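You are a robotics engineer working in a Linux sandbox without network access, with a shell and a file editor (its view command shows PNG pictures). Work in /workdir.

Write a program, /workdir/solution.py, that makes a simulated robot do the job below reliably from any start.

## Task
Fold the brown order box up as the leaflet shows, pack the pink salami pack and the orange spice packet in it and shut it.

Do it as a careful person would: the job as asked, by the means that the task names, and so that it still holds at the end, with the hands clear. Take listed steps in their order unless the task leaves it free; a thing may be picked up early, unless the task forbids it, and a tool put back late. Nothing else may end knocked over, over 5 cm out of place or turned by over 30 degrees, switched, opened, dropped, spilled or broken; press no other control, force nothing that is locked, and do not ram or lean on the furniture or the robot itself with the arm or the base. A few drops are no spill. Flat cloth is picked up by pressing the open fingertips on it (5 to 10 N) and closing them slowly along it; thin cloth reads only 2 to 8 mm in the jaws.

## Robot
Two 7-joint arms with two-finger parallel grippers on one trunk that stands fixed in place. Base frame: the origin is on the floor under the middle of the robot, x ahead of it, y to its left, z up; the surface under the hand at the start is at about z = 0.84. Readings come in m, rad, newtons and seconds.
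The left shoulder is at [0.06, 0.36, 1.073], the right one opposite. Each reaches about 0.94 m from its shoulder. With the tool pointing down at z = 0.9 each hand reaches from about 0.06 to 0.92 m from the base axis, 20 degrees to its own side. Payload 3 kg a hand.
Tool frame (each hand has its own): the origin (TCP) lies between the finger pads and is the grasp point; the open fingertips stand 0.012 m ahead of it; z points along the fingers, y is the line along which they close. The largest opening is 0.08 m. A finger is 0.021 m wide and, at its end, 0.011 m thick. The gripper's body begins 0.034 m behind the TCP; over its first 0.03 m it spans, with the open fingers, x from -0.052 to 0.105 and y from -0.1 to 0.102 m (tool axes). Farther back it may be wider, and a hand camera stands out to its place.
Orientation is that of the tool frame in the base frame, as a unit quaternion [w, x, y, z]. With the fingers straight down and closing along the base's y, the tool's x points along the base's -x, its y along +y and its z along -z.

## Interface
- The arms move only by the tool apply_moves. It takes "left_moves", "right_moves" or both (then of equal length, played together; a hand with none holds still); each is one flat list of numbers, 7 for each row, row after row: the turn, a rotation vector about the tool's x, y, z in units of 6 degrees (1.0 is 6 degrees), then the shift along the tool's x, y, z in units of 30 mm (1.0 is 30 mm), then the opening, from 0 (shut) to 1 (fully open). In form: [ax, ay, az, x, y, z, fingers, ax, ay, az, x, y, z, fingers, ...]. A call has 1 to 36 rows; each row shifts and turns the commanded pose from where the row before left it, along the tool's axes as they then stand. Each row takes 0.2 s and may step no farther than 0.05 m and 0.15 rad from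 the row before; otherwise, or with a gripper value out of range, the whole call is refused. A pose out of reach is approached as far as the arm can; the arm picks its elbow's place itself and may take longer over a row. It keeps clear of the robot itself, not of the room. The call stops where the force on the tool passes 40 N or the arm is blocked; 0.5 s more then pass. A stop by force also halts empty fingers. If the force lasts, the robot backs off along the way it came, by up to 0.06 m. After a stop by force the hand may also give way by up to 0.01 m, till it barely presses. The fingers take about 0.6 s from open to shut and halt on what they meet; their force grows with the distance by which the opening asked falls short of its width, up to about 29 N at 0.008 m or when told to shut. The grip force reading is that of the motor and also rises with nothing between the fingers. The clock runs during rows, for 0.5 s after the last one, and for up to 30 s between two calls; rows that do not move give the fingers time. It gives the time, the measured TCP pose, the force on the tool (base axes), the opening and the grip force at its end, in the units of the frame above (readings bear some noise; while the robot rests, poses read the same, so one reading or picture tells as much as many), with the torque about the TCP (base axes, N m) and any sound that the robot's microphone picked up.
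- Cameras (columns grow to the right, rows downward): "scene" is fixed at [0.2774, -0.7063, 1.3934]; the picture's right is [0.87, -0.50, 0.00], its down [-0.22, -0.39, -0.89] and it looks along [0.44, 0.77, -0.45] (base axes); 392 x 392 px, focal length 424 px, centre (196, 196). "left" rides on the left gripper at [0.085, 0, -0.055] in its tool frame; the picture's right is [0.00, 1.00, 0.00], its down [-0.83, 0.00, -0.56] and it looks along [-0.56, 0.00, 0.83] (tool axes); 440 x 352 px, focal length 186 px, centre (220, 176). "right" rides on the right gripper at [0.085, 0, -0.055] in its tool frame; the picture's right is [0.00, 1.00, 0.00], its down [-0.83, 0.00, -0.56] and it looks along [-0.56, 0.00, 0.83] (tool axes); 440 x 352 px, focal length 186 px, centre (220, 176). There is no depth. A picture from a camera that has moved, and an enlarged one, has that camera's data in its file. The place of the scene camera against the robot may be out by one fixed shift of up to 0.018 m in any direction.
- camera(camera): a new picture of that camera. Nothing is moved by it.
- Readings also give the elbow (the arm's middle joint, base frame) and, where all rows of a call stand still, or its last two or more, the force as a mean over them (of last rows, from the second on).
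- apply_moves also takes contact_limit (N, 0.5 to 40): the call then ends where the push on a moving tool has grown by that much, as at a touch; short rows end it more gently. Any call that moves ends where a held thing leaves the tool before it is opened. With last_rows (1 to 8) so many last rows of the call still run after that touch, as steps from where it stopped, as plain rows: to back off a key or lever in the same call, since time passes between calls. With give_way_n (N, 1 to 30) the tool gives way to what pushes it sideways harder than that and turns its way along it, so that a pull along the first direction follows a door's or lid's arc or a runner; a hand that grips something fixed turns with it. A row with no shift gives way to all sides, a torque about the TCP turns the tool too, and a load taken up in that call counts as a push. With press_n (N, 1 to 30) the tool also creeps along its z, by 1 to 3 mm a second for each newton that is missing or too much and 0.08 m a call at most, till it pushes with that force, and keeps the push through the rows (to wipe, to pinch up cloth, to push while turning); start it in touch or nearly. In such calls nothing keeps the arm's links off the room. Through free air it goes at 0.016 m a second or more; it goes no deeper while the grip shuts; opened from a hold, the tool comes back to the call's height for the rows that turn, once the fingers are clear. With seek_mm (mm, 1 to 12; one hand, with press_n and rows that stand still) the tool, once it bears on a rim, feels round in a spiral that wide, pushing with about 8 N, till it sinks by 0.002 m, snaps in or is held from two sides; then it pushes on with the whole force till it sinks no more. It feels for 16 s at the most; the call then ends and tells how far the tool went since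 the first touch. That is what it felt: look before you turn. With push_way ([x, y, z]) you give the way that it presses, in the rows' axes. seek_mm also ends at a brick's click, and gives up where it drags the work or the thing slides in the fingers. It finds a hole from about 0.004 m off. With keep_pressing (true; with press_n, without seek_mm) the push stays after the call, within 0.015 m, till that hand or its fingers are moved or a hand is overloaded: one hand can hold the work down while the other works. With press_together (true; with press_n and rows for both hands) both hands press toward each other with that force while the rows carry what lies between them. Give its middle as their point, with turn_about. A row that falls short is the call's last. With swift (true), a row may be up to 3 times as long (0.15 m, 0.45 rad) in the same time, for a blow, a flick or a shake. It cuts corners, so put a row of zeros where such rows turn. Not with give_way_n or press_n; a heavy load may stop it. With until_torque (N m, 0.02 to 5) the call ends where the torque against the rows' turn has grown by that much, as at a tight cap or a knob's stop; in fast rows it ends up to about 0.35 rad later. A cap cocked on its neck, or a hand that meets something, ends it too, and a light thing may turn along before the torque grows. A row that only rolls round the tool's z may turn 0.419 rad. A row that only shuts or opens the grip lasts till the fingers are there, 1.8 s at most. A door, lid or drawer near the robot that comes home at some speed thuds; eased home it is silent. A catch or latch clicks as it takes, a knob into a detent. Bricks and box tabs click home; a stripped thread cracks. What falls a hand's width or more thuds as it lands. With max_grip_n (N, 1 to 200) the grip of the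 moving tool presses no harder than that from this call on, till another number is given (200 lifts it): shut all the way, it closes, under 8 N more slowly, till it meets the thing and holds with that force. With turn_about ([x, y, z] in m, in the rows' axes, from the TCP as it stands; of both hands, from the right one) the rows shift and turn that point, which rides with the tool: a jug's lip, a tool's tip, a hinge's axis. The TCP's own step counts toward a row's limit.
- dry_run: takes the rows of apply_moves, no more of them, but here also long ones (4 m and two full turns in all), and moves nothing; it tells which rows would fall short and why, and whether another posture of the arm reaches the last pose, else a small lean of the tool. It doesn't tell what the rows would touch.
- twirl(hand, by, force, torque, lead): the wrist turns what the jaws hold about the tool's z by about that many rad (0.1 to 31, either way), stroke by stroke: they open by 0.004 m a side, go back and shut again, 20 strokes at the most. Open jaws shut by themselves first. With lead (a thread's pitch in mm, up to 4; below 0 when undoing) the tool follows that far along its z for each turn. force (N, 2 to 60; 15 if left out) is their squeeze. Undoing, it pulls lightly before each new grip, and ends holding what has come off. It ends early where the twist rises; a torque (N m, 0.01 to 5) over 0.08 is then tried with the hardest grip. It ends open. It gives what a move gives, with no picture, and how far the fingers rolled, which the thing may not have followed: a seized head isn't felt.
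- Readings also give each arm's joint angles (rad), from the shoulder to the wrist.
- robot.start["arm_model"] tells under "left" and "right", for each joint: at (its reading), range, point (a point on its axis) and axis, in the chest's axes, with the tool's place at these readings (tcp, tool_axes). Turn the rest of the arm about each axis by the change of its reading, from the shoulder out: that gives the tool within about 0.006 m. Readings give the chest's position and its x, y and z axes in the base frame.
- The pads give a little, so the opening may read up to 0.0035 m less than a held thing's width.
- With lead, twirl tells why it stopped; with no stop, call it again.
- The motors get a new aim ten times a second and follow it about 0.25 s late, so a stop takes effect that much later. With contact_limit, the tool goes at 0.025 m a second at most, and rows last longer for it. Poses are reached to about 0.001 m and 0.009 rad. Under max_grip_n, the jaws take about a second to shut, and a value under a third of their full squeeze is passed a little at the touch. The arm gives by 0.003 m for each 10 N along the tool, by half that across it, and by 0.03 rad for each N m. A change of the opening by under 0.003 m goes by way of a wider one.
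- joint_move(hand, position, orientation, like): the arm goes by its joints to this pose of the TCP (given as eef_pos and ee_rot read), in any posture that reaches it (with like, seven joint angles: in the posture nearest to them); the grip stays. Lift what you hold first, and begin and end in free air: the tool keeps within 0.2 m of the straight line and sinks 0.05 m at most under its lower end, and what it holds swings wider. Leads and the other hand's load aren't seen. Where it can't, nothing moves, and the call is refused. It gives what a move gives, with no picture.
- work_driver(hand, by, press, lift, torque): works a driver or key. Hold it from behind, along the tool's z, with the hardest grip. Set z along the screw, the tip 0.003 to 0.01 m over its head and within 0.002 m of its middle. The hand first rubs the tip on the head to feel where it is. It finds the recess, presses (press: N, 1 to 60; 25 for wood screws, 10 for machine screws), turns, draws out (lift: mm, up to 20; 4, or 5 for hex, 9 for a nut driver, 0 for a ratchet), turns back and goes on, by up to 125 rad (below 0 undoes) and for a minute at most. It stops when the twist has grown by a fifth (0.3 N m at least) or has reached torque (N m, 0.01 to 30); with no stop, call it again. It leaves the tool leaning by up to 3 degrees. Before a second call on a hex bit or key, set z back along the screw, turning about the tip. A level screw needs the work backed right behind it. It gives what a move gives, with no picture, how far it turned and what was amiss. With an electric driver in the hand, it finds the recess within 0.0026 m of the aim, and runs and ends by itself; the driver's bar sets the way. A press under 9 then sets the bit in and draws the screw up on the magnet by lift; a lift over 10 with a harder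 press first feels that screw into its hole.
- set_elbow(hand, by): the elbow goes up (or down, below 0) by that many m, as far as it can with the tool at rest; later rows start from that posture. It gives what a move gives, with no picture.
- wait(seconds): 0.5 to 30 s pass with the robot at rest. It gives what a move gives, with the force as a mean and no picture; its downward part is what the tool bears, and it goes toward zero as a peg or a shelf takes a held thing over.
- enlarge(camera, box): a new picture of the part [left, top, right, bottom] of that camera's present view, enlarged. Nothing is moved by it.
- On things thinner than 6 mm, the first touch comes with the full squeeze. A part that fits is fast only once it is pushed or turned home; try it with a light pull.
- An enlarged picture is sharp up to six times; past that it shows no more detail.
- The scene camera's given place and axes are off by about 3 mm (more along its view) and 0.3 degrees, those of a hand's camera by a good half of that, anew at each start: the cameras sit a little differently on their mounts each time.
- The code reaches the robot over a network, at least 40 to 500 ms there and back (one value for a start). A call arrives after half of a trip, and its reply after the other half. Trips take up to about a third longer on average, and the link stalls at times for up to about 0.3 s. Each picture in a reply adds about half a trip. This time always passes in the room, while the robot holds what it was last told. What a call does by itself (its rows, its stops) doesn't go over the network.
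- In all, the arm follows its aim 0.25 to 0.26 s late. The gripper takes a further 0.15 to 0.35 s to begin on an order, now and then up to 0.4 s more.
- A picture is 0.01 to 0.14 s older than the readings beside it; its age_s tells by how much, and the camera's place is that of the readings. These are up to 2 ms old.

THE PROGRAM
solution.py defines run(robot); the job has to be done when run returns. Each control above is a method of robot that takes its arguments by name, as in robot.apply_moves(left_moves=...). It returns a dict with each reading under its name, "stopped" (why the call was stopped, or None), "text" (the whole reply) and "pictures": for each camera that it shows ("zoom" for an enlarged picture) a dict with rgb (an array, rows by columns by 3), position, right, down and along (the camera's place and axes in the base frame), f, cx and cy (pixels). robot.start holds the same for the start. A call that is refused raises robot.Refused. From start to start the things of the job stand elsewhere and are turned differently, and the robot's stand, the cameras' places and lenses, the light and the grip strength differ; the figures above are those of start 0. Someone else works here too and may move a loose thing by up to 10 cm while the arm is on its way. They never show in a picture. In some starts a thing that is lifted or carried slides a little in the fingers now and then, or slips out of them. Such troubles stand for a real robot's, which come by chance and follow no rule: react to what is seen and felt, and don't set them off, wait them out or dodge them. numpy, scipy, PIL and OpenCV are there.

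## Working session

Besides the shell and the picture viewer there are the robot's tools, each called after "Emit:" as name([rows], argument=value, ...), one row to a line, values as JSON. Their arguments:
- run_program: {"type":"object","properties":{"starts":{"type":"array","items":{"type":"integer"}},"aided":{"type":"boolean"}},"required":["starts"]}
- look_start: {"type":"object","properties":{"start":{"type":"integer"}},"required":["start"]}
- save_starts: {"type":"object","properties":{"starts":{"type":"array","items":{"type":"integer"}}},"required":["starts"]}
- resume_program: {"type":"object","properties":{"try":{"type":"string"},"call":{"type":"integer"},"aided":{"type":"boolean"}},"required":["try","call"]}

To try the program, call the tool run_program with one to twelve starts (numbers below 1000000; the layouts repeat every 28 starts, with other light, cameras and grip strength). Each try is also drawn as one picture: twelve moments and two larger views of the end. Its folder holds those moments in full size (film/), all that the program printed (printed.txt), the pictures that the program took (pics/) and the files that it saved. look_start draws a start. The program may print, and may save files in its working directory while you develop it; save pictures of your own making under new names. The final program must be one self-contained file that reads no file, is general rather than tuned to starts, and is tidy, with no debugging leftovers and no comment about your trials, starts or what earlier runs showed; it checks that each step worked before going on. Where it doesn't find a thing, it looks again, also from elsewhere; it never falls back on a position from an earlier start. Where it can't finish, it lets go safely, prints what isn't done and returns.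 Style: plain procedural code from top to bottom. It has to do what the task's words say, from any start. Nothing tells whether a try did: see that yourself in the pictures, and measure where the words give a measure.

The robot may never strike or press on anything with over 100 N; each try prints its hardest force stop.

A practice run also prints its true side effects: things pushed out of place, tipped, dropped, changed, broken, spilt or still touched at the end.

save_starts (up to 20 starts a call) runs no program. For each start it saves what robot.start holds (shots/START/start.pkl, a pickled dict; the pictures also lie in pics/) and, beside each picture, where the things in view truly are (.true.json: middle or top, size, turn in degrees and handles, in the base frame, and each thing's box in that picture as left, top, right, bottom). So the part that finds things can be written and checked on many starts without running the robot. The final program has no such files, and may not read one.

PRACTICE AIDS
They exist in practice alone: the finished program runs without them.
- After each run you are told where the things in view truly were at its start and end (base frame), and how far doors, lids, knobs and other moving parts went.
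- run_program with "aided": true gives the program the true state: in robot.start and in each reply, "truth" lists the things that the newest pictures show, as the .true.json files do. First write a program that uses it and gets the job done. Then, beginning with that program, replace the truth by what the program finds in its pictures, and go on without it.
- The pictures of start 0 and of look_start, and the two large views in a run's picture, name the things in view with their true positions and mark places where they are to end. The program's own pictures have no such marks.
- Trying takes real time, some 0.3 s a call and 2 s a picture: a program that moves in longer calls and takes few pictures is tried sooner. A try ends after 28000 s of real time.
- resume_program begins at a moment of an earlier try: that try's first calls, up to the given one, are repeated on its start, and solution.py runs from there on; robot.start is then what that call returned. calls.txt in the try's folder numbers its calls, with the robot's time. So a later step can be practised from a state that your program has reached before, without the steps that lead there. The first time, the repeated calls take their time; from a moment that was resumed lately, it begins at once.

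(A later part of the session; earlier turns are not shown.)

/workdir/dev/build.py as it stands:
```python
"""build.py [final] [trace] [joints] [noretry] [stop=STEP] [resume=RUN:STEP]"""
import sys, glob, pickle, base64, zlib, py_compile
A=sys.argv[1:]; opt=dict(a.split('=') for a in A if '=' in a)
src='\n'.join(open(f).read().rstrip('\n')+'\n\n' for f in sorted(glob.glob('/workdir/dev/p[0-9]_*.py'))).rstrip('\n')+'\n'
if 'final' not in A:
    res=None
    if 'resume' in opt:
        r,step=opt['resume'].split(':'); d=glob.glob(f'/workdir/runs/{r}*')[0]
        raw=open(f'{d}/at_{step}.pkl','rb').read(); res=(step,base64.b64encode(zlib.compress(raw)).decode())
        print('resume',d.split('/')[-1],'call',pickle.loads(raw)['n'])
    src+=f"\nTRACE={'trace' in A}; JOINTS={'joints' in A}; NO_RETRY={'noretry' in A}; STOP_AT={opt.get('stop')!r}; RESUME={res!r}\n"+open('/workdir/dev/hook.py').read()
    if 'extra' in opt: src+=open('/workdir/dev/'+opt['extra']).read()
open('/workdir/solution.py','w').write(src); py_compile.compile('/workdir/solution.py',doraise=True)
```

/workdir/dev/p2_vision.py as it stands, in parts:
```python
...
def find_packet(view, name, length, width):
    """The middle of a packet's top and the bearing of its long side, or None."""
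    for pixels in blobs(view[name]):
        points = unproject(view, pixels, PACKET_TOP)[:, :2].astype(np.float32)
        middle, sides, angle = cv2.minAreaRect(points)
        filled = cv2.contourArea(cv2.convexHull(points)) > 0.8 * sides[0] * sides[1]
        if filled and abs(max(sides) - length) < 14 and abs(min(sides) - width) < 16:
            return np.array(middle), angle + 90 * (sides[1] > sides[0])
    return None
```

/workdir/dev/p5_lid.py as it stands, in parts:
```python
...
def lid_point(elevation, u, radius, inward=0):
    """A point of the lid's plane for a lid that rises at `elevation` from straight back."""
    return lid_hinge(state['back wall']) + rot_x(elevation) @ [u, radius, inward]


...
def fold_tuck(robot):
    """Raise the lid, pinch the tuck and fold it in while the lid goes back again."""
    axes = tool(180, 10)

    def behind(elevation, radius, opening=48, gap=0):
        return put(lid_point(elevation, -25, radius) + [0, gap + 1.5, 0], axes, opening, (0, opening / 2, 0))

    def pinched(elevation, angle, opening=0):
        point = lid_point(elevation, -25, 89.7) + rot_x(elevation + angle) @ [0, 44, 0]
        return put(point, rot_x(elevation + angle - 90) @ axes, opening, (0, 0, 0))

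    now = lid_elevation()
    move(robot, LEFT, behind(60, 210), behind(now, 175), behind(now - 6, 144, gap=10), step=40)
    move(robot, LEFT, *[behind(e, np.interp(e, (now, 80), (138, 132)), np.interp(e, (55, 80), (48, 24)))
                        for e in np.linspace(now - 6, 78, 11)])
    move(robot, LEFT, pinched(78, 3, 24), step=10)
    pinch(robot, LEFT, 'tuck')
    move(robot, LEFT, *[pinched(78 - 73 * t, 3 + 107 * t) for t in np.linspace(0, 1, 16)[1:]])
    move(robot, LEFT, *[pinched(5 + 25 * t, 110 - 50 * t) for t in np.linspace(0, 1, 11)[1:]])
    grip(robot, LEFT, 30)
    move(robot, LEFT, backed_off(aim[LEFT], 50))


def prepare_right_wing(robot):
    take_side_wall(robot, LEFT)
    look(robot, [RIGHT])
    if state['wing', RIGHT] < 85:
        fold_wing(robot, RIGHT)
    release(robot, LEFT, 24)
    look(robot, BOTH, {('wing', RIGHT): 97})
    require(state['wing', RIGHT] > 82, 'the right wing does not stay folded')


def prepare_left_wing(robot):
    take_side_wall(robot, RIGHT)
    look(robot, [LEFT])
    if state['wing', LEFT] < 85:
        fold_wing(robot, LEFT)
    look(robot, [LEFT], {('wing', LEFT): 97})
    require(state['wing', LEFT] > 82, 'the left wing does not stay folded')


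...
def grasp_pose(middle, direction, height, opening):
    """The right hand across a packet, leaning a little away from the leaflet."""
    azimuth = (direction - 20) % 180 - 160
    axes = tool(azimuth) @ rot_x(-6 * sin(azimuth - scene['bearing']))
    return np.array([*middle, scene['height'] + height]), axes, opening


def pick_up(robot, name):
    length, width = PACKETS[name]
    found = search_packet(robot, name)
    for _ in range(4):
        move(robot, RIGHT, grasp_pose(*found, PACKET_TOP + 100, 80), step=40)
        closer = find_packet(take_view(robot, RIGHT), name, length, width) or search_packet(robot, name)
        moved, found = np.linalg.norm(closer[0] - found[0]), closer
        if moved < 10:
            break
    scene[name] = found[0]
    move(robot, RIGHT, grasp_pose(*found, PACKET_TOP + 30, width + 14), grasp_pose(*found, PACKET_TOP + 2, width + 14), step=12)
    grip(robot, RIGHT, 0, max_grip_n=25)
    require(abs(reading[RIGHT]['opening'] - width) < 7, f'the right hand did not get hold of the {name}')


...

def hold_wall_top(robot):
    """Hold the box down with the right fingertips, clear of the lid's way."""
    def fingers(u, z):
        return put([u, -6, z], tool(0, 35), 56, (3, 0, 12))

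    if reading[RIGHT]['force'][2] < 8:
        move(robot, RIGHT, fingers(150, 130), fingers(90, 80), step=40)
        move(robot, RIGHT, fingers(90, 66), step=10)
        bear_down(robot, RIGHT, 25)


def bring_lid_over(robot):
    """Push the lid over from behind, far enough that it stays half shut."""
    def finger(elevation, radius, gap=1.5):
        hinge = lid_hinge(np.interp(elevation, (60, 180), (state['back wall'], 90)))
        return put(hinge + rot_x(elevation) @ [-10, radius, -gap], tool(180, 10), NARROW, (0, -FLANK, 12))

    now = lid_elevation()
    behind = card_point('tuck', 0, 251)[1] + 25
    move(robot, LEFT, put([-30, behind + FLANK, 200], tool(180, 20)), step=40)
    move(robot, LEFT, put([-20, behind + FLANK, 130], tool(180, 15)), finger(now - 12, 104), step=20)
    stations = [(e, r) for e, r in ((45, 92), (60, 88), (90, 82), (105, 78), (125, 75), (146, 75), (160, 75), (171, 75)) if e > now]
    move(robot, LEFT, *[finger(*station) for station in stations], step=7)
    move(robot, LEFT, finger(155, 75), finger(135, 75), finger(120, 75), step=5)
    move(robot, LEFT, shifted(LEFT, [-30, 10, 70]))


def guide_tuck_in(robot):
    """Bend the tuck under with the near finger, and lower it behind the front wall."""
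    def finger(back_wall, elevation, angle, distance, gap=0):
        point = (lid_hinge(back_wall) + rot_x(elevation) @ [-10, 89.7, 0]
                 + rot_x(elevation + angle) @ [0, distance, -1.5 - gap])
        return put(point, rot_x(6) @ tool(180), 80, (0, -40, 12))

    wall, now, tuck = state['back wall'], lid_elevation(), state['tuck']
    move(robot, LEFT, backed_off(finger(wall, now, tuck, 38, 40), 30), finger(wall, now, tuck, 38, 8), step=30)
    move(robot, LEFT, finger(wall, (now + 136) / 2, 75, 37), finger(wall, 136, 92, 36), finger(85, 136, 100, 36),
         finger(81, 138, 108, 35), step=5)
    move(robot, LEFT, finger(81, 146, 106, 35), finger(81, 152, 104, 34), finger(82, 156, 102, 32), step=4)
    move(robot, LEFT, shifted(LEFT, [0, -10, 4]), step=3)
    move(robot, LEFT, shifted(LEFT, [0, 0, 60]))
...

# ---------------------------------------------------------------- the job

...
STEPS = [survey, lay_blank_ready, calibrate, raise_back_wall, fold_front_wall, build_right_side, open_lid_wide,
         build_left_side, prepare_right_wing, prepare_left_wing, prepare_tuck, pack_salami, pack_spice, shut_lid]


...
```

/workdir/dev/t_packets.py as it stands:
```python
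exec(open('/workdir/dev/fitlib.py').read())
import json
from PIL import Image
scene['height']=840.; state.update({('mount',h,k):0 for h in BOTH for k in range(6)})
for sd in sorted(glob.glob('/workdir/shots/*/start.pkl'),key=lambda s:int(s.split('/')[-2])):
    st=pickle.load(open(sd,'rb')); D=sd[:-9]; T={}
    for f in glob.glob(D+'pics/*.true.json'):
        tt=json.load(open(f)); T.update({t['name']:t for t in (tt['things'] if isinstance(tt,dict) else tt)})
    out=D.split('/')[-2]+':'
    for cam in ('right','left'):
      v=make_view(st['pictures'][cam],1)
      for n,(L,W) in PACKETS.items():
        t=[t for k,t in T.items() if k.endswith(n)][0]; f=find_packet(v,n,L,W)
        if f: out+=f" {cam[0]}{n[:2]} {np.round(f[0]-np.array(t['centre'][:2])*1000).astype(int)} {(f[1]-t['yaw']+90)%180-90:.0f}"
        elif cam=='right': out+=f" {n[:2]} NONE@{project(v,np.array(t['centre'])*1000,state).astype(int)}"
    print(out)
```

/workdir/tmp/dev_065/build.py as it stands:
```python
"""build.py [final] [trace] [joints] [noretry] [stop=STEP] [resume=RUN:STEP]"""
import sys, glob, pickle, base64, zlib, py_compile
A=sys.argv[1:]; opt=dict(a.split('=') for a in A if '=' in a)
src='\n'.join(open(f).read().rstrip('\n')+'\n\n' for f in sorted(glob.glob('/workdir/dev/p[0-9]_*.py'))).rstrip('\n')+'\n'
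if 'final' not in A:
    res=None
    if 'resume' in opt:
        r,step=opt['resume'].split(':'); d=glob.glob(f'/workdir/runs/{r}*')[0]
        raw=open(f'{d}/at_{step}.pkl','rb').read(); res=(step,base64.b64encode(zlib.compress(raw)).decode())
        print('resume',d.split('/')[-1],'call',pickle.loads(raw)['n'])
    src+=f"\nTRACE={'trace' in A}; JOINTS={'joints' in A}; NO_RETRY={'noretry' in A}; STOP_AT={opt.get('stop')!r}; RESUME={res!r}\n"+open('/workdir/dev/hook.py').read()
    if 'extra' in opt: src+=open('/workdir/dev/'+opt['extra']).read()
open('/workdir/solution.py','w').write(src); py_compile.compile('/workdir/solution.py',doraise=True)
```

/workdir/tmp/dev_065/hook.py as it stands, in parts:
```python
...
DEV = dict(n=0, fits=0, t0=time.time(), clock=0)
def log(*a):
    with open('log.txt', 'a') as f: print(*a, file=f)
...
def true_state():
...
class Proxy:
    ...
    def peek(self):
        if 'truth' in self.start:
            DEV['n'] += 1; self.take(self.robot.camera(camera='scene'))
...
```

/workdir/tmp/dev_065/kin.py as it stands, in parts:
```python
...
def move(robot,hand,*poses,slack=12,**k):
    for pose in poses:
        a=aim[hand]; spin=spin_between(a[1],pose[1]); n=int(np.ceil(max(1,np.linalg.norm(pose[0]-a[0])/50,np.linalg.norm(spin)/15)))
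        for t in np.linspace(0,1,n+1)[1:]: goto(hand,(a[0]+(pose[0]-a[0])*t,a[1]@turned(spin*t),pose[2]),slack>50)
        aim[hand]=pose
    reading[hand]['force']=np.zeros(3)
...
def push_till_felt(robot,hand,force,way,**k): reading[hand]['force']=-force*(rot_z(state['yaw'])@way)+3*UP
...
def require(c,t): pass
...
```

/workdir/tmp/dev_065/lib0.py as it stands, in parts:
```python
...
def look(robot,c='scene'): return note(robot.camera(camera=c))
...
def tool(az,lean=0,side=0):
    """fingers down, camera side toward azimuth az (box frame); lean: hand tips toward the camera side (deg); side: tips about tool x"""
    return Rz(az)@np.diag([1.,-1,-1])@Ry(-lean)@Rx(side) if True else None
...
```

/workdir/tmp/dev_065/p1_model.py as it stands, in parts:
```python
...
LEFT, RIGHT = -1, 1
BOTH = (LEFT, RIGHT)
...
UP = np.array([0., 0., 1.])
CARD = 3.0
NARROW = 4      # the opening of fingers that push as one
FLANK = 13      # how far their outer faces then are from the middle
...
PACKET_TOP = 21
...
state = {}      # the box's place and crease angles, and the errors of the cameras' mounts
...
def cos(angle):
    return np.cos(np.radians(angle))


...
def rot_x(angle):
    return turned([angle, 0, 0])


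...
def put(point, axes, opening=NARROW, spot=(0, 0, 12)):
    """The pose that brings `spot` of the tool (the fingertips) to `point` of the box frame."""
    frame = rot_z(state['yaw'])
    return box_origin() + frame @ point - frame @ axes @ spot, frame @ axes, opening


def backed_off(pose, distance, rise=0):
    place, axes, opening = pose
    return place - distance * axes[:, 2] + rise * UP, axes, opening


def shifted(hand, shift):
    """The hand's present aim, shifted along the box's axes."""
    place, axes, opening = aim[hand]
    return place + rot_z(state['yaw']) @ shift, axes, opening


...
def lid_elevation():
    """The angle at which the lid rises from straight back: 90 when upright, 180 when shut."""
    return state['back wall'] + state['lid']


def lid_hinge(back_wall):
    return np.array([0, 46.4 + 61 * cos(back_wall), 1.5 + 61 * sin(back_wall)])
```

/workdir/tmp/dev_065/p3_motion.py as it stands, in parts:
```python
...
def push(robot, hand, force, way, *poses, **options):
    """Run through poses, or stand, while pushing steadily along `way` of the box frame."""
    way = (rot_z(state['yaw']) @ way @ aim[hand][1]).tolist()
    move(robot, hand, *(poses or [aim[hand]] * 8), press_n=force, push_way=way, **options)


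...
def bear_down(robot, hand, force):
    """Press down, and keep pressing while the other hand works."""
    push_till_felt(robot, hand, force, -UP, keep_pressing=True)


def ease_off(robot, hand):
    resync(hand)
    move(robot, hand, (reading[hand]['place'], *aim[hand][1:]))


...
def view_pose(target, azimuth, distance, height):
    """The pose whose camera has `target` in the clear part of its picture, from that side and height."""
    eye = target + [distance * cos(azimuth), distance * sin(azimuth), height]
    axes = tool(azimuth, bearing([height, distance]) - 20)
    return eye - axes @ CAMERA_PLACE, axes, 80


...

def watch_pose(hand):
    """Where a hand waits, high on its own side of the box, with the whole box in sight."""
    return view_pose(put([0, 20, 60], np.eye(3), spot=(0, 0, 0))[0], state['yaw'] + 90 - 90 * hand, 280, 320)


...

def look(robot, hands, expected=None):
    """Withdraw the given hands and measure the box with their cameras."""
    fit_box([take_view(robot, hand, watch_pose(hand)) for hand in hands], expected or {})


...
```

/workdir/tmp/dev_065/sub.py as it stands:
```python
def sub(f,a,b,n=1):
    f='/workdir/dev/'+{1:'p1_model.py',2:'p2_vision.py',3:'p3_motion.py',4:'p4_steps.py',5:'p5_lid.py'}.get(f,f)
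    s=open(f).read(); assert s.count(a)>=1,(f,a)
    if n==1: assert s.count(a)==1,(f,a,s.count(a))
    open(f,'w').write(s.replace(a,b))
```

View /workdir/tmp/a.png

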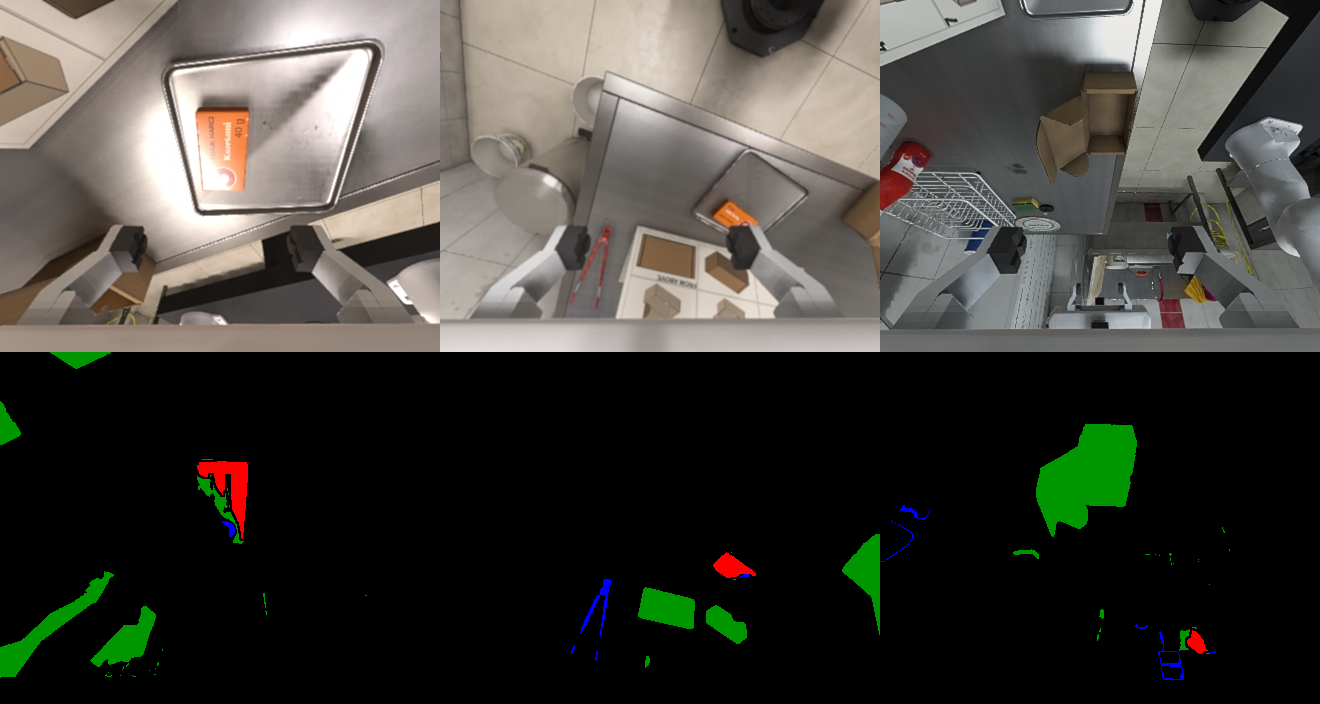

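```bash
cd /workdir; cat > tmp/e.py <<'E'
exec(open('/workdir/dev/sub.py').read())
s=open('/workdir/dev/p5_lid.py').read()
a=s.index("def hold_wall_top(robot):"); b=s.index("# ---------------------------------------------------------------- the job")
new='''def hold_wall_top(robot):
    """Hold the box down with the right fingertips, clear of the lid's way."""
    def fingers(u, z):
        return put([u, -6, z], tool(0, 35), 56, (3, 0, 12))

    move(robot, RIGHT, fingers(150, 130), fingers(90, 80), step=40)
    move(robot, RIGHT, fingers(90, 66), step=10)
    bear_down(robot, RIGHT, 30)


def leave_wall_top(robot):
    ease_off(robot, RIGHT)
    move(robot, RIGHT, shifted(RIGHT, [0, 0, 12]), shifted(RIGHT, [70, 0, 90]))


def tuck_point(back_wall, elevation, angle, distance):
    """A point on the outer face of the tuck, at a distance from its crease."""
    return (lid_hinge(back_wall) + rot_x(elevation) @ [-22, 89.7, 0]
            + rot_x(elevation + angle) @ [0, distance, -CARD / 2])


def push_lid_over(robot):
    """Push the lid over with the far finger, which only ever slides outward on the tuck, since inward it would jam."""
    wall, now, tuck = min(state['back wall'], 85), lid_elevation(), state['tuck']

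    def finger(elevation, gap=0, rise=0):
        point = tuck_point(wall, elevation, tuck + 6, np.interp(elevation - now, (0, 30, 110), (18, 26, 32)))
        return put(point + [0, gap, rise], tool(180), 80, (0, 40, 12))

    gap = 14 + max(0, 36 * cos(now + tuck))
    move(robot, LEFT, finger(now, gap, 70), step=40)
    move(robot, LEFT, finger(now, gap), step=20)
    for first, last in ((now, (now + 125) / 2), ((now + 125) / 2, 125), (125, 162), (162, 105)):
        move(robot, LEFT, *[finger(elevation) for elevation in np.linspace(first, last, int(abs(last - first) / 4) + 2)])
    move(robot, LEFT, finger(105, 0, 40))


def bring_lid_over(robot):
    """Fold the lid forward, far enough that it stays there."""
    look(robot, BOTH)
    if lid_elevation() < 105:
        hold_wall_top(robot)
        push_lid_over(robot)
        leave_wall_top(robot)
        look(robot, BOTH, {'lid': 38, 'tuck': 48})
    require(lid_elevation() > 105, 'the lid does not stay forward')


def guide_tuck_in(robot):
    """Bend the tuck under with the near finger, and lower it behind the front wall."""
    def finger(*stage, gap=0):
        point = tuck_point(*stage) + rot_x(stage[1] + stage[2]) @ [0, 0, -gap]
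        return put(point, rot_x(6) @ tool(180), 80, (0, -40, 12))

    wall, now, tuck = state['back wall'], lid_elevation(), state['tuck']
    move(robot, LEFT, backed_off(finger(wall, now, tuck, 38, gap=40), 30), finger(wall, now, tuck, 38, gap=12), step=30)
    move(robot, LEFT, finger(wall, (now + 136) / 2, 75, 37), finger(wall, 136, 92, 36), finger(83, 136, 100, 36),
         finger(81, 138, 106, 35), step=5)
    move(robot, LEFT, finger(81, 146, 106, 35), finger(81, 152, 104, 34), finger(82, 156, 102, 32), step=4)


def lid_press_pose(elevation, radius):
    """The far finger on the lid; once that is down, the near one stands before the front wall."""
    point = lid_hinge(82) + rot_x(elevation) @ [-22, radius, -CARD / 2]
    return put(point, rot_x(6) @ tool(180), 80, (0, 40, 12))


def press_lid_down(robot):
    """Press the lid shut, and squeeze: that draws the back wall upright and pushes the front wall upright."""
    move(robot, LEFT, lid_press_pose(148, 27), lid_press_pose(150, 36), step=5)
    move(robot, LEFT, *[lid_press_pose(150 + 28 * t, 36 + 2 * t) for t in np.linspace(0, 1, 8)[1:]])
    push_till_felt(robot, LEFT, 12, -UP)
    place, axes, _ = shifted(LEFT, [0, 2, 0])
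    push(robot, LEFT, 12, -UP, *[(place, axes, opening) for opening in (74, 68, 62, 56, 50, 50, 50, 50)])
    move(robot, LEFT, shifted(LEFT, [0, -2, 8]), step=3)
    move(robot, LEFT, shifted(LEFT, [0, -4, 60]))


def shut_lid(robot):
    hold_wall_top(robot)
    if lid_elevation() < 143:
        guide_tuck_in(robot)
    else:
        move(robot, LEFT, backed_off(lid_press_pose(148, 27), 70), step=40)
    press_lid_down(robot)
    leave_wall_top(robot)
    look(robot, BOTH, {'back wall': 88, 'lid': 92, 'tuck': 88}, height=140)
    require(abs(lid_elevation() - 180) < 6, 'the lid does not stay shut')


'''
open('/workdir/dev/p5_lid.py','w').write(s[:a]+new+s[b:])
sub(5,"""         build_left_side, prepare_right_wing, prepare_left_wing, prepare_tuck, pack_salami, pack_spice, shut_lid]""",
"""         build_left_side, prepare_right_wing, prepare_left_wing, prepare_tuck, pack_salami, pack_spice,
         bring_lid_over, shut_lid]""")
sub(3,'''def watch_pose(hand):
    """Where a hand waits, high on its own side of the box, with the whole box in sight."""
    return view_pose(put([0, 20, 60], np.eye(3), spot=(0, 0, 0))[0], state['yaw'] + 90 - 90 * hand, 280, 320)''',
'''def watch_pose(hand, height=320):
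    """Where a hand waits, high on its own side of the box, with the whole box in sight."""
    return view_pose(put([0, 20, 60], np.eye(3), spot=(0, 0, 0))[0], state['yaw'] + 90 - 90 * hand, 280, height)''')
sub(3,"def look(robot, hands, expected=None):","def look(robot, hands, expected=None, height=320):")
sub(3,"watch_pose(hand)) for hand in hands]","watch_pose(hand, height)) for hand in hands]")
# wings
sub(5,"if state['wing', RIGHT] < 85:","if state['wing', RIGHT] < 60:")
sub(5,"if state['wing', LEFT] < 85:","if state['wing', LEFT] < 60:")
sub(5,"state['wing', RIGHT] > 82,","state['wing', RIGHT] > 60,")
sub(5,"state['wing', LEFT] > 82,","state['wing', LEFT] > 60,")
# tuck
sub(5,"""    axes = tool(180, 10)

    def behind(elevation, radius, opening=48, gap=0):
        return put(lid_point(elevation, -25, radius)""","""    axes = tool(180, 20)

    def behind(elevation, radius, opening=80, gap=0):
        return put(lid_point(elevation, -35, radius)""")
sub(5,"point = lid_point(elevation, -25, 89.7) + rot_x(elevation + angle) @ [0, 44, 0]","point = lid_point(elevation, -35, 89.7) + rot_x(elevation + angle) @ [0, 44, 0]")
sub(5,"behind(60, 210), behind(now, 175), behind(now - 6, 144, gap=10), step=40)","behind(now + 22, 200), behind(now + 4, 172), behind(now - 6, 144, gap=10), step=40)")
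sub(5,"np.interp(e, (55, 80), (48, 24))","np.interp(e, (45, 80), (80, 24))")
# packets
sub(5,"""    move(robot, RIGHT, grasp_pose(*found, PACKET_TOP + 30, width + 14), grasp_pose(*found, PACKET_TOP + 2, width + 14), step=12)
""","""    move(robot, RIGHT, grasp_pose(*found, PACKET_TOP + 100, 80), grasp_pose(*found, PACKET_TOP + 22, width + 14), step=20)
    touched = move(robot, RIGHT, grasp_pose(*found, PACKET_TOP + 2, width + 14), contact_limit=10)
    require(not touched, f'the fingers did not get down beside the {name}')
""")
sub(2,"""        if filled and abs(max(sides) - length)""","""        near = np.linalg.norm(middle - view['place'][:2]) < 400
        if near and filled and abs(max(sides) - length)""")
E
python3 tmp/e.py; python3 dev/t_packets.py | grep -c "rsa.*rsp"; cat dev/two.py | head -30; (python3 dev/kin.py 503 -33 164 > tmp/k1.txt 2>&1 &  python3 dev/kin.py 603 -250 -52 > tmp/k2.txt 2>&1 & python3 dev/kin.py 553 -147 65 > tmp/k3.txt 2>&1; wait); tail -n 30 tmp/k[123].txt
```

```text
27
"""hand/arm clearance between the two arms"""
import glob,sys
sys.path.insert(0,'/workdir/dev')
exec(''.join(open(f).read()+'\n' for f in sorted(glob.glob('/workdir/dev/p[1-5]_*.py'))))
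import arm
BOX={'body':(-22,22,-102,102,46,120),'block':(-52,-30,-25,25,52,95),'cam':(72,110,-15,15,60,97),'stalk':(30,80,-5,5,78,110)}
def cloud(h,q):
    tp,tR,_,_=arm.fk(h,q); P=[];N=[]
    for n,b in BOX.items():
        g=np.stack(np.meshgrid(*[np.linspace(b[2*i],b[2*i+1],max(2,int((b[2*i+1]-b[2*i])/10))) for i in range(3)]),-1).reshape(-1,3)
        g[:,2]=12-g[:,2]; P.append(np.c_[g@tR.T+tp*1000,np.zeros(len(g))]); N+=[n]*len(g)
    s=arm.spheres(h,q); P.append(s[:,:4]*1000); N+=[str(x) for x in s[:,4]]
    return np.vstack(P),N
def gap(ql,qr):
    (a,na),(b,nb)=cloud('left',ql),cloud('right',qr)
    d=np.linalg.norm(a[:,None,:3]-b[None,:,:3],axis=2)-a[:,None,3]-b[None,:,3]; i,j=np.unravel_index(d.argmin(),d.shape); return round(d[i,j]),na[i],nb[j]
def solve(hand,pose,q0):
    q,e=arm.ik(NAME[hand],pose[0]/1000,pose[1],q0); assert e<3e-3,e; return q
scene.update(height=840.,bearing=0.)
==> tmp/k1.txt <==
ready [565. 287. -52.] work [578. 307. -90.] [578. 207. -90.]
build_left_side fold_front_ear l err 0 j4 2.39 j6 0.54 (18, 'body', 'block') leaf 179
build_left_side raise_side l err 0 j4 2.33 j6 0.69 (20, 'body', 'block') leaf 185
build_left_side roll_side l err 0 j4 1.93 j6 0.57 (5, 'body', 'block') leaf 162
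build_left_side click_home l err 0 j4 2.36 j6 0.57 (13, 'body', 'block') leaf 162
build_left_side ease_off l err 0 j4 2.36 j6 0.56 (13, 'body', 'block') leaf 161
build_left_side seat_side_wall l err 0 j4 2.36 j6 0.56 (12, 'body', 'block') leaf 161
build_left_side release l err 0 j4 2.35 j6 0.56 (13, 'body', 'block') leaf 161
build_left_side ease_off r err 0 j4 1.90 j6 0.36 (19, 'body', 'block') leaf 148
build_left_side release r err 0 j4 1.90 j6 0.36 (19, 'body', 'block') leaf 148
prepare_right_wing fold_wing r err 0 j4 1.38 j6 0.41 (17, 'body', 'cam') leaf 36
prepare_left_wing fold_wing l err 0 j4 1.78 j6 0.42 (18, 'cam', 'body') leaf 95

==> tmp/k2.txt <==
ready [665.  70. -36.] work [661.  90. -90.] [661.  63. -90.]
fold_front_wall turn_up_front_wall r err 0 j4 1.42 j6 0.03 (241, 'block', '7.0') leaf 154
build_left_side fold_front_ear l err 0 j4 1.99 j6 0.65 (18, 'body', 'block') leaf 196
build_left_side raise_side l err 0 j4 1.97 j6 0.72 (20, 'body', 'block') leaf 202
build_left_side roll_side l err 0 j4 1.65 j6 0.74 (5, 'body', 'block') leaf 179
build_left_side click_home l err 0 j4 1.92 j6 0.74 (13, 'body', 'block') leaf 179
build_left_side ease_off l err 0 j4 1.92 j6 0.73 (13, 'body', 'block') leaf 178
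build_left_side seat_side_wall l err 0 j4 1.92 j6 0.73 (12, 'body', 'block') leaf 178
build_left_side release l err 0 j4 1.91 j6 0.73 (13, 'body', 'block') leaf 178
build_left_side ease_off r err 0 j4 1.94 j6 0.53 (19, 'body', 'block') leaf 165
build_left_side release r err 0 j4 1.94 j6 0.53 (19, 'body', 'block') leaf 165
prepare_right_wing fold_wing r err 0 j4 1.38 j6 0.57 (17, 'body', 'cam') leaf 53
prepare_left_wing fold_wing l err 0 j4 1.46 j6 0.54 (18, 'cam', 'body') leaf 124

==> tmp/k3.txt <==
ready [615. 173. -48.] work [611. 193. -90.] [611. 128. -90.]
build_left_side fold_front_ear l err 0 j4 2.24 j6 0.58 (18, 'body', 'block') leaf 196
build_left_side raise_side l err 0 j4 2.21 j6 0.66 (20, 'body', 'block') leaf 202
build_left_side roll_side l err 0 j4 1.85 j6 0.63 (5, 'body', 'block') leaf 179
build_left_side click_home l err 0 j4 2.19 j6 0.63 (13, 'body', 'block') leaf 179
build_left_side ease_off l err 0 j4 2.19 j6 0.62 (13, 'body', 'block') leaf 178
build_left_side seat_side_wall l err 0 j4 2.19 j6 0.62 (12, 'body', 'block') leaf 178
build_left_side release l err 0 j4 2.17 j6 0.62 (13, 'body', 'block') leaf 178
build_left_side ease_off r err 0 j4 2.01 j6 0.36 (19, 'body', 'block') leaf 165
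build_left_side release r err 0 j4 2.01 j6 0.36 (19, 'body', 'block') leaf 165
prepare_right_wing fold_wing r err 0 j4 1.50 j6 0.44 (17, 'body', 'cam') leaf 53
prepare_left_wing fold_wing l err 0 j4 1.70 j6 0.44 (18, 'cam', 'body') leaf 112
```

```bash
cd /workdir; sed -i 's/lid_point(elevation, -35, /lid_point(elevation, -30, /' dev/p5_lid.py; V=fold_tuck python3 dev/kin.py 612 -250 -52 2>&1 | grep "^prepare_tuck" | head -12 | cut -c1-150 & V=push_lid_over python3 dev/kin.py 612 -250 -52 2>&1 | grep "^bring" | sed -n '1,200p' | awk 'NR<12 || NR%12==0' | cut -c1-150 > tmp/k4.txt; wait; cat tmp/k4.txt
cat > dev/x_end.py <<'E'

_run2 = run
def run(robot):
    _run2(robot)
    robot = DEV['robot']
    if DEV.get('step') != 'shut_lid' or 'truth' not in robot.start: return
    DEV['step'] = 'extra'
    try:
        log('== extra')
        keep = dict(state)
        look(robot, BOTH, height=70)
        state.update(keep); robot.peek(); t = true_state()
        if t.get('back wall', 90) + t.get('lid', 90) < 176 or t.get('back wall', 90) < 85 or t.get('front wall', 90) < 85:
            if t.get('back wall', 90) + t.get('lid', 90) < 143: return
            hold_wall_top(robot)
            def f(v, z, s): return put([-22, v, z], tool(180), NARROW, (0, -s * FLANK, 12))
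            for s in (1, -1):
                move(robot, LEFT, f(s * 72, 130, s), f(s * 72, 52, s), step=25)
                move(robot, LEFT, f(s * 47, 52, s), step=3)
                move(robot, LEFT, f(s * 56, 52, s), step=2)
                move(robot, LEFT, f(s * 70, 52, s), f(s * 70, 130, s))
            def g(e, rise=0): return put(lid_hinge(88) + rot_x(e) @ [-10, 72, -1.5] + rise * UP, tool(180), NARROW, (0, -FLANK, 12))
            move(robot, LEFT, g(155, 40), g(155, 3), step=30)
            move(robot, LEFT, *[g(e) for e in np.linspace(155, 181, 9)], step=4)
            move(robot, LEFT, g(181, 10), g(181, 60), step=15)
            leave_wall_top(robot)
            look(robot, BOTH, {'back wall': 88, 'lid': 92, 'tuck': 88}, height=140)
    except Exception:
        log(traceback.format_exc())
E
python3 dev/build.py trace extra=x_end.py
```

```text
prepare_tuck l [-139.   36.  321.] [ 0.2  0.3 -0.1  1.4  0.4  1.4 -1.5] (211, 'body', '7.0') cam [-267.   36.  349.]
prepare_tuck l [-101.   52.  293.] [ 0.3  0.4 -0.1  1.4  0.4  1.3 -1.5] (176, 'body', '7.0') cam [-230.   52.  322.]
prepare_tuck l [-64.  68. 266.] [ 0.3  0.5 -0.   1.3  0.4  1.3 -1.4] (145, 'body', '7.0') cam [-192.   68.  295.]
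prepare_tuck l [-26.  84. 239.] [ 0.3  0.6 -0.   1.2  0.4  1.2 -1.4] (119, 'body', '7.0') cam [-154.   84.  269.]
prepare_tuck l [-26. 102. 213.] [ 0.3  0.7 -0.   1.1  0.4  1.2 -1.4] (121, 'body', '7.0') cam [-154.  102.  243.]
prepare_tuck l [-26. 121. 186.] [ 0.3  0.8 -0.   1.   0.4  1.2 -1.4] (112, 'body', 'body') cam [-154.  121.  216.]
prepare_tuck l [-26. 132. 147.] [ 0.3  0.9 -0.   1.   0.4  1.2 -1.4] (98, 'body', 'body') cam [-154.  132.  177.]
prepare_tuck l [-26. 118. 143.] [ 0.3  0.8 -0.   1.1  0.4  1.1 -1.4] (84, 'body', 'body') cam [-154.  118.  173.]
prepare_tuck l [-26. 112. 149.] [ 0.3  0.8 -0.   1.2  0.4  1.1 -1.4] (82, 'body', 'body') cam [-154.  112.  179.]
prepare_tuck l [-26. 109. 155.] [ 0.3  0.7 -0.   1.2  0.4  1.1 -1.4] (83, 'body', 'body') cam [-154.  109.  185.]
prepare_tuck l [-26. 104. 160.] [ 0.3  0.7 -0.   1.2  0.4  1.1 -1.4] (83, 'body', 'body') cam [-154.  104.  190.]
prepare_tuck l [-26. 100. 164.] [ 0.3  0.7 -0.   1.2  0.4  1.1 -1.4] (83, 'body', 'body') cam [-154.  100.  194.]
bring_lid_over l [-146.   34.  321.] [ 0.2  0.3 -0.1  1.4  0.3  1.4 -1.5] (247, 'block', '5.7') cam [-272.   34.  357.]
bring_lid_over l [-115.   48.  293.] [ 0.3  0.4 -0.1  1.4  0.2  1.3 -1.4] (213, 'block', '5.7') cam [-238.   48.  339.]
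bring_lid_over l [-84.  62. 266.] [ 0.3  0.5 -0.1  1.3  0.2  1.3 -1.3] (178, 'body', '5.7') cam [-203.   62.  321.]
bring_lid_over l [-53.  76. 238.] [ 0.4  0.6 -0.1  1.2  0.1  1.4 -1.3] (148, 'body', '5.7') cam [-168.   76.  302.]
bring_lid_over l [-22.  91. 211.] [ 0.4  0.8 -0.1  1.   0.   1.4 -1.2] (111, '5.7', '5.7') cam [-132.   91.  283.]
bring_lid_over l [-22.  91. 176.] [ 0.4  0.8 -0.1  1.1  0.   1.3 -1.2] (90, '5.7', '5.7') cam [-132.   91.  248.]
bring_lid_over l [-22.  91. 141.] [ 0.4  0.8 -0.1  1.1  0.   1.3 -1.2] (73, '5.7', '5.7') cam [-132.   91.  213.]
bring_lid_over l [-22.  77. 141.] [ 0.4  0.7 -0.1  1.2  0.   1.2 -1.2] (68, '5.7', '5.7') cam [-132.   77.  213.]
bring_lid_over l [-22.  71. 146.] [ 0.4  0.7 -0.1  1.3  0.   1.2 -1.2] (68, '5.7', '5.7') cam [-132.   71.  218.]
bring_lid_over l [-22.  65. 150.] [ 0.4  0.7 -0.1  1.3  0.   1.2 -1.2] (69, '5.7', '5.7') cam [-132.   65.  222.]
bring_lid_over l [-22.  59. 154.] [ 0.5  0.6 -0.1  1.3  0.   1.2 -1.2] (70, '5.7', '5.7') cam [-132.   59.  226.]
bring_lid_over l [-22.  52. 158.] [ 0.5  0.6 -0.1  1.4  0.   1.2 -1.2] (70, '5.7', '5.7') cam [-132.   52.  230.]
bring_lid_over l [-22. -26. 162.] [ 0.5  0.4 -0.1  1.7  0.   1.1 -1.1] (79, '5.7', '5.7') cam [-132.  -26.  234.]
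bring_lid_over l [-22. -84. 110.] [ 0.5  0.3 -0.   2.   0.   0.9 -1.1] (57, 'block', 'block') cam [-132.  -84.  182.]
bring_lid_over l [-22. -87. 105.] [ 0.5  0.3 -0.   2.   0.   0.9 -1.1] (57, 'block', 'block') cam [-132.  -87.  177.]
```

Emit:
run_program(starts=[23,17,2,4,5,9,10,13,16,25,26,1], aided=true)

```text
start 23: the program ran to its end; ended at 850 s after 794 calls; force stops 0; side effects: none; picture: runs/066_start23/film.png
truly, at the start (base frame, m): brown order box middle [0.713, 0.236, 0.841], turned -64.0 degrees; pink salami pack middle [0.757, -0.214, 0.853], turned -177.0 degrees; brown order box inside top [0.717, 0.238, 0.843], turned -64.0 degrees; orange spice packet middle [0.751, -0.296, 0.852], turned 174.0 degrees; brown order box left front ear middle [0.6, 0.297, 0.841], turned to -0.0 degrees (shut 90.0, open 0.0); brown order box front wall middle [0.645, 0.202, 0.841], turned to 0.0 degrees (shut 90.0, open 0.0); brown order box left outer wall middle [0.661, 0.343, 0.841], turned to -0.0 degrees (shut 90.0, open 0.0); brown order box left wall top middle [0.646, 0.373, 0.841], turned to -0.0 degrees (shut 90.0, open 0.0); brown order box left inner wall middle [0.632, 0.403, 0.841], turned to -0.0 degrees (shut 90.0, open 0.0); brown order box right front ear middle [0.692, 0.109, 0.841], turned to -0.0 degrees (shut 90.0, open 0.0); brown order box left back ear middle [0.735, 0.364, 0.841], turned to 0.0 degrees (shut 90.0, open 0.0); small steel tray middle [0.757, -0.254, 0.846], turned 179.0 degrees; brown order box back wall middle [0.783, 0.27, 0.841], turned to -0.0 degrees (shut 90.0, open 0.0); brown order box right outer wall middle [0.766, 0.129, 0.841], turned to -0.0 degrees (shut 90.0, open 0.0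); brown order box right wall top middle [0.78, 0.099, 0.841], turned to -0.0 degrees (shut 90.0, open 0.0)
truly, at the end (base frame, m): brown order box right wall top middle [0.664, -0.019, 0.903], turned to 88.1 degrees (shut 90.0, open 0.0); brown order box left wall top middle [0.661, 0.152, 0.903], turned to 87.8 degrees (shut 90.0, open 0.0); brown order box right outer wall middle [0.664, -0.022, 0.872], turned to 89.5 degrees (shut 90.0, open 0.0); brown order box left outer wall middle [0.661, 0.155, 0.872], turned to 89.5 degrees (shut 90.0, open 0.0); brown order box right lid wing middle [0.668, -0.01, 0.878], turned to 91.8 degrees (shut 90.0, open 0.0); brown order box right inner wall middle [0.664, -0.015, 0.873], turned to 91.2 degrees (shut 90.0, open 0.0); brown order box left inner wall middle [0.661, 0.148, 0.873], turned to 91.5 degrees (shut 90.0, open 0.0); brown order box lid middle [0.665, 0.066, 0.9], turned to 93.7 degrees (shut 90.0, open 0.0); small steel tray middle [0.757, -0.255, 0.846], turned 179.0 degrees; brown order box front wall middle [0.617, 0.066, 0.872], turned to 91.2 degrees (shut 90.0, open 0.0); order box leaflet middle [0.97, -0.156, 0.973], turned -90.0 degrees
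truly, parts that move: brown order box left front ear turns from 90 (shut) to 0 (open) degrees: -0 at the start, -21.4 to 169 on the way, 89.3 at the end; brown order box front wall turns from 90 (shut) to 0 (open) degrees: 0 at the start, 0 to 147.7 on the way, 91.2 at the end; brown order box left outer wall turns from 90 (shut) to 0 (open) degrees: -0 at the start, -1.5 to 90.4 on the way, 89.5 at the end; brown order box left wall top turns from 90 (shut) to 0 (open) degrees: -0 at the start, -0.1 to 91 on the way, 87.8 at the end; brown order box left inner wall turns from 90 (shut) to 0 (open) degrees: -0 at the start, -0.1 to 109.9 on the way, 91.5 at the end; brown order box right front ear turns from 90 (shut) to 0 (open) degrees: -0 at the start, -21.5 to 171.1 on the way, 89.3 at the end; brown order box left back ear turns from 90 (shut) to 0 (open) degrees: 0 at the start, -3.1 to 156.2 on the way, 89.3 at the end; brown order box back wall turns from 90 (shut) to 0 (open) degrees: -0 at the start, -0 to 138.1 on the way, 89.2 at the end
The box is folded, packed and shut.

start 17: the program ran to its end; ended at 1135 s after 839 calls; force stops 0; side effects: none; picture: runs/066_start17/film.png
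truly, at the start (base frame, m): brown order box middle [0.657, 0.246, 0.841], turned -79.0 degrees; pink salami pack middle [0.648, -0.169, 0.853], turned -45.0 degrees; brown order box inside top [0.661, 0.247, 0.843], turned -79.0 degrees; orange spice packet middle [0.713, -0.118, 0.852], turned -53.0 degrees; small steel tray middle [0.678, -0.142, 0.846], turned -49.0 degrees; brown order box left front ear middle [0.562, 0.334, 0.841], turned to -0.0 degrees (shut 90.0, open 0.0); brown order box left wall top middle [0.627, 0.396, 0.841], turned to -0.0 degrees (shut 90.0, open 0.0); brown order box left outer wall middle [0.634, 0.363, 0.841], turned to -0.0 degrees (shut 90.0, open 0.0); brown order box left inner wall middle [0.62, 0.428, 0.841], turned to -0.0 degrees (shut 90.0, open 0.0); order box leaflet middle [0.927, -0.165, 0.973], turned -90.0 degrees; brown order box front wall middle [0.582, 0.231, 0.841], turned to -0.0 degrees (shut 90.0, open 0.0); brown order box left back ear middle [0.71, 0.364, 0.841], turned to 0.0 degrees (shut 90.0, open 0.0); brown order box right inner wall middle [0.693, 0.064, 0.841], turned to -0.0 degrees (shut 90.0, open 0.0); brown order box back wall middle [0.733, 0.261, 0.841], turned to -0.0 degrees (shut 90.0, open 0.0); brown order box right wall top middle [0.687, 0.096, 0.841], turned to -0.0 degrees (shut 90.0, open 0.0); brown order box right front ear middle [0.604, 0.128, 0.841], turned to -0.0 degrees (shut 90.0, open 0.0)
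truly, at the end (base frame, m): brown order box middle [0.61, 0.13, 0.841], turned -90.0 degrees; brown order box left wall top middle [0.61, 0.215, 0.902], turned to 91.5 degrees (shut 90.0, open 0.0); brown order box right wall top middle [0.611, 0.045, 0.902], turned to 91.3 degrees (shut 90.0, open 0.0); brown order box left outer wall middle [0.61, 0.218, 0.872], turned to 89.5 degrees (shut 90.0, open 0.0); brown order box right outer wall middle [0.611, 0.041, 0.872], turned to 89.5 degrees (shut 90.0, open 0.0); brown order box left inner wall middle [0.61, 0.211, 0.873], turned to 87.8 degrees (shut 90.0, open 0.0); brown order box right inner wall middle [0.611, 0.048, 0.873], turned to 88.0 degrees (shut 90.0, open 0.0); small steel tray middle [0.663, -0.153, 0.846], turned -40.0 degrees; brown order box lid middle [0.612, 0.13, 0.9], turned to 93.5 degrees (shut 90.0, open 0.0); brown order box front wall middle [0.564, 0.129, 0.872], turned to 91.2 degrees (shut 90.0, open 0.0); order box leaflet middle [0.927, -0.165, 0.973], turned -90.0 degrees
truly, parts that move: brown order box left front ear turns from 90 (shut) to 0 (open) degrees: -0 at the start, -27.9 to 164.5 on the way, 89.3 at the end; brown order box left wall top turns from 90 (shut) to 0 (open) degrees: -0 at the start, -0 to 94.9 on the way, 91.5 at the end; brown order box left outer wall turns from 90 (shut) to 0 (open) degrees: -0 at the start, -1.4 to 90.4 on the way, 89.5 at the end; brown order box left inner wall turns from 90 (shut) to 0 (open) degrees: -0 at the start, -0 to 110.5 on the way, 87.8 at the end; brown order box front wall turns from 90 (shut) to 0 (open) degrees: -0 at the start, -0.3 to 150.1 on the way, 91.2 at the end; brown order box left back ear turns from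 90 (shut) to 0 (open) degrees: 0 at the start, -4 to 163.5 on the way, 89.3 at the end; brown order box right inner wall turns from 90 (shut) to 0 (open) degrees: -0 at the start, -0 to 110.1 on the way, 88 at the end; brown order box back wall turns from 90 (shut) to 0 (open) degrees: -0 at the start, -0 to 138.4 on the way, 89.3 at the end
shut_lid: the lid does not stay shut
The box is folded, packed and shut.

start 2: the program ran to its end; ended at 1256 s after 918 calls; force stops 1, the hardest at 40 N; side effects: none; picture: runs/066_start2/film.png
truly, at the start (base frame, m): brown order box middle [0.622, 0.245, 0.841], turned -69.0 degrees; pink salami pack middle [0.621, -0.166, 0.853], turned -84.0 degrees; brown order box inside top [0.626, 0.247, 0.843], turned -69.0 degrees; orange spice packet middle [0.703, -0.168, 0.852], turned -93.0 degrees; brown order box left front ear middle [0.514, 0.316, 0.841], turned to -0.0 degrees (shut 90.0, open 0.0); brown order box left outer wall middle [0.579, 0.356, 0.841], turned to -0.0 degrees (shut 90.0, open 0.0); brown order box left wall top middle [0.567, 0.388, 0.841], turned to -0.0 degrees (shut 90.0, open 0.0); brown order box front wall middle [0.551, 0.217, 0.841], turned to 0.0 degrees (shut 90.0, open 0.0); small steel tray middle [0.661, -0.165, 0.846], turned -88.0 degrees; brown order box left inner wall middle [0.555, 0.418, 0.841], turned to -0.0 degrees (shut 90.0, open 0.0); brown order box left back ear middle [0.655, 0.37, 0.841], turned to 0.0 degrees (shut 90.0, open 0.0); brown order box right front ear middle [0.59, 0.12, 0.841], turned to -0.0 degrees (shut 90.0, open 0.0); brown order box back wall middle [0.694, 0.273, 0.841], turned to -0.0 degrees (shut 90.0,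 open 0.0); order box leaflet middle [0.865, -0.161, 0.973], turned -90.0 degrees; brown order box right outer wall middle [0.666, 0.134, 0.841], turned to -0.0 degrees (shut 90.0, open 0.0); brown order box left lid wing middle [0.728, 0.393, 0.841], turned to 0.0 degrees (shut 90.0, open 0.0)
truly, at the end (base frame, m): brown order box middle [0.585, 0.186, 0.841], turned -93.0 degrees; brown order box right wall top middle [0.581, 0.101, 0.902], turned to 90.8 degrees (shut 90.0, open 0.0); brown order box left wall top middle [0.589, 0.272, 0.902], turned to 91.4 degrees (shut 90.0, open 0.0); brown order box right outer wall middle [0.581, 0.098, 0.872], turned to 89.5 degrees (shut 90.0, open 0.0); brown order box left outer wall middle [0.59, 0.275, 0.872], turned to 89.5 degrees (shut 90.0, open 0.0); brown order box right inner wall middle [0.581, 0.105, 0.873], turned to 88.6 degrees (shut 90.0, open 0.0); brown order box left inner wall middle [0.589, 0.268, 0.873], turned to 87.9 degrees (shut 90.0, open 0.0); brown order box lid middle [0.587, 0.186, 0.9], turned to 92.8 degrees (shut 90.0, open 0.0); brown order box front wall middle [0.539, 0.189, 0.872], turned to 90.4 degrees (shut 90.0, open 0.0); small steel tray middle [0.667, -0.163, 0.846], turned -88.0 degrees; order box leaflet middle [0.865, -0.161, 0.973], turned -90.0 degrees
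truly, parts that move: brown order box left front ear turns from 90 (shut) to 0 (open) degrees: -0 at the start, -27.5 to 164.5 on the way, 89.3 at the end; brown order box left outer wall turns from 90 (shut) to 0 (open) degrees: -0 at the start, -1.5 to 90.4 on the way, 89.5 at the end; brown order box left wall top turns from 90 (shut) to 0 (open) degrees: -0 at the start, -0 to 94.7 on the way, 91.4 at the end; brown order box front wall turns from 90 (shut) to 0 (open) degrees: 0 at the start, 0 to 149.8 on the way, 90.4 at the end; brown order box left inner wall turns from 90 (shut) to 0 (open) degrees: -0 at the start, -0 to 110.3 on the way, 87.9 at the end; brown order box left back ear turns from 90 (shut) to 0 (open) degrees: 0 at the start, -4.2 to 162 on the way, 89.3 at the end; brown order box right front ear turns from 90 (shut) to 0 (open) degrees: -0 at the start, -27.5 to 168.7 on the way, 89.3 at the end; brown order box back wall turns from 90 (shut) to 0 (open) degrees: -0 at the start, -0 to 138.5 on the way, 90.1 at the end
pack_spice: the left hand was stopped: stopped in row 1 (right hand): the held thing left the tool; the commanded pose is now the measured one
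bring_lid_over: the left hand was stopped: stopped in row 1 (left hand): the arm was blocked (forearm on the other arm); the commanded pose is now the measured one
shut_lid: the lid does not stay shut
The box is folded, packed and shut.

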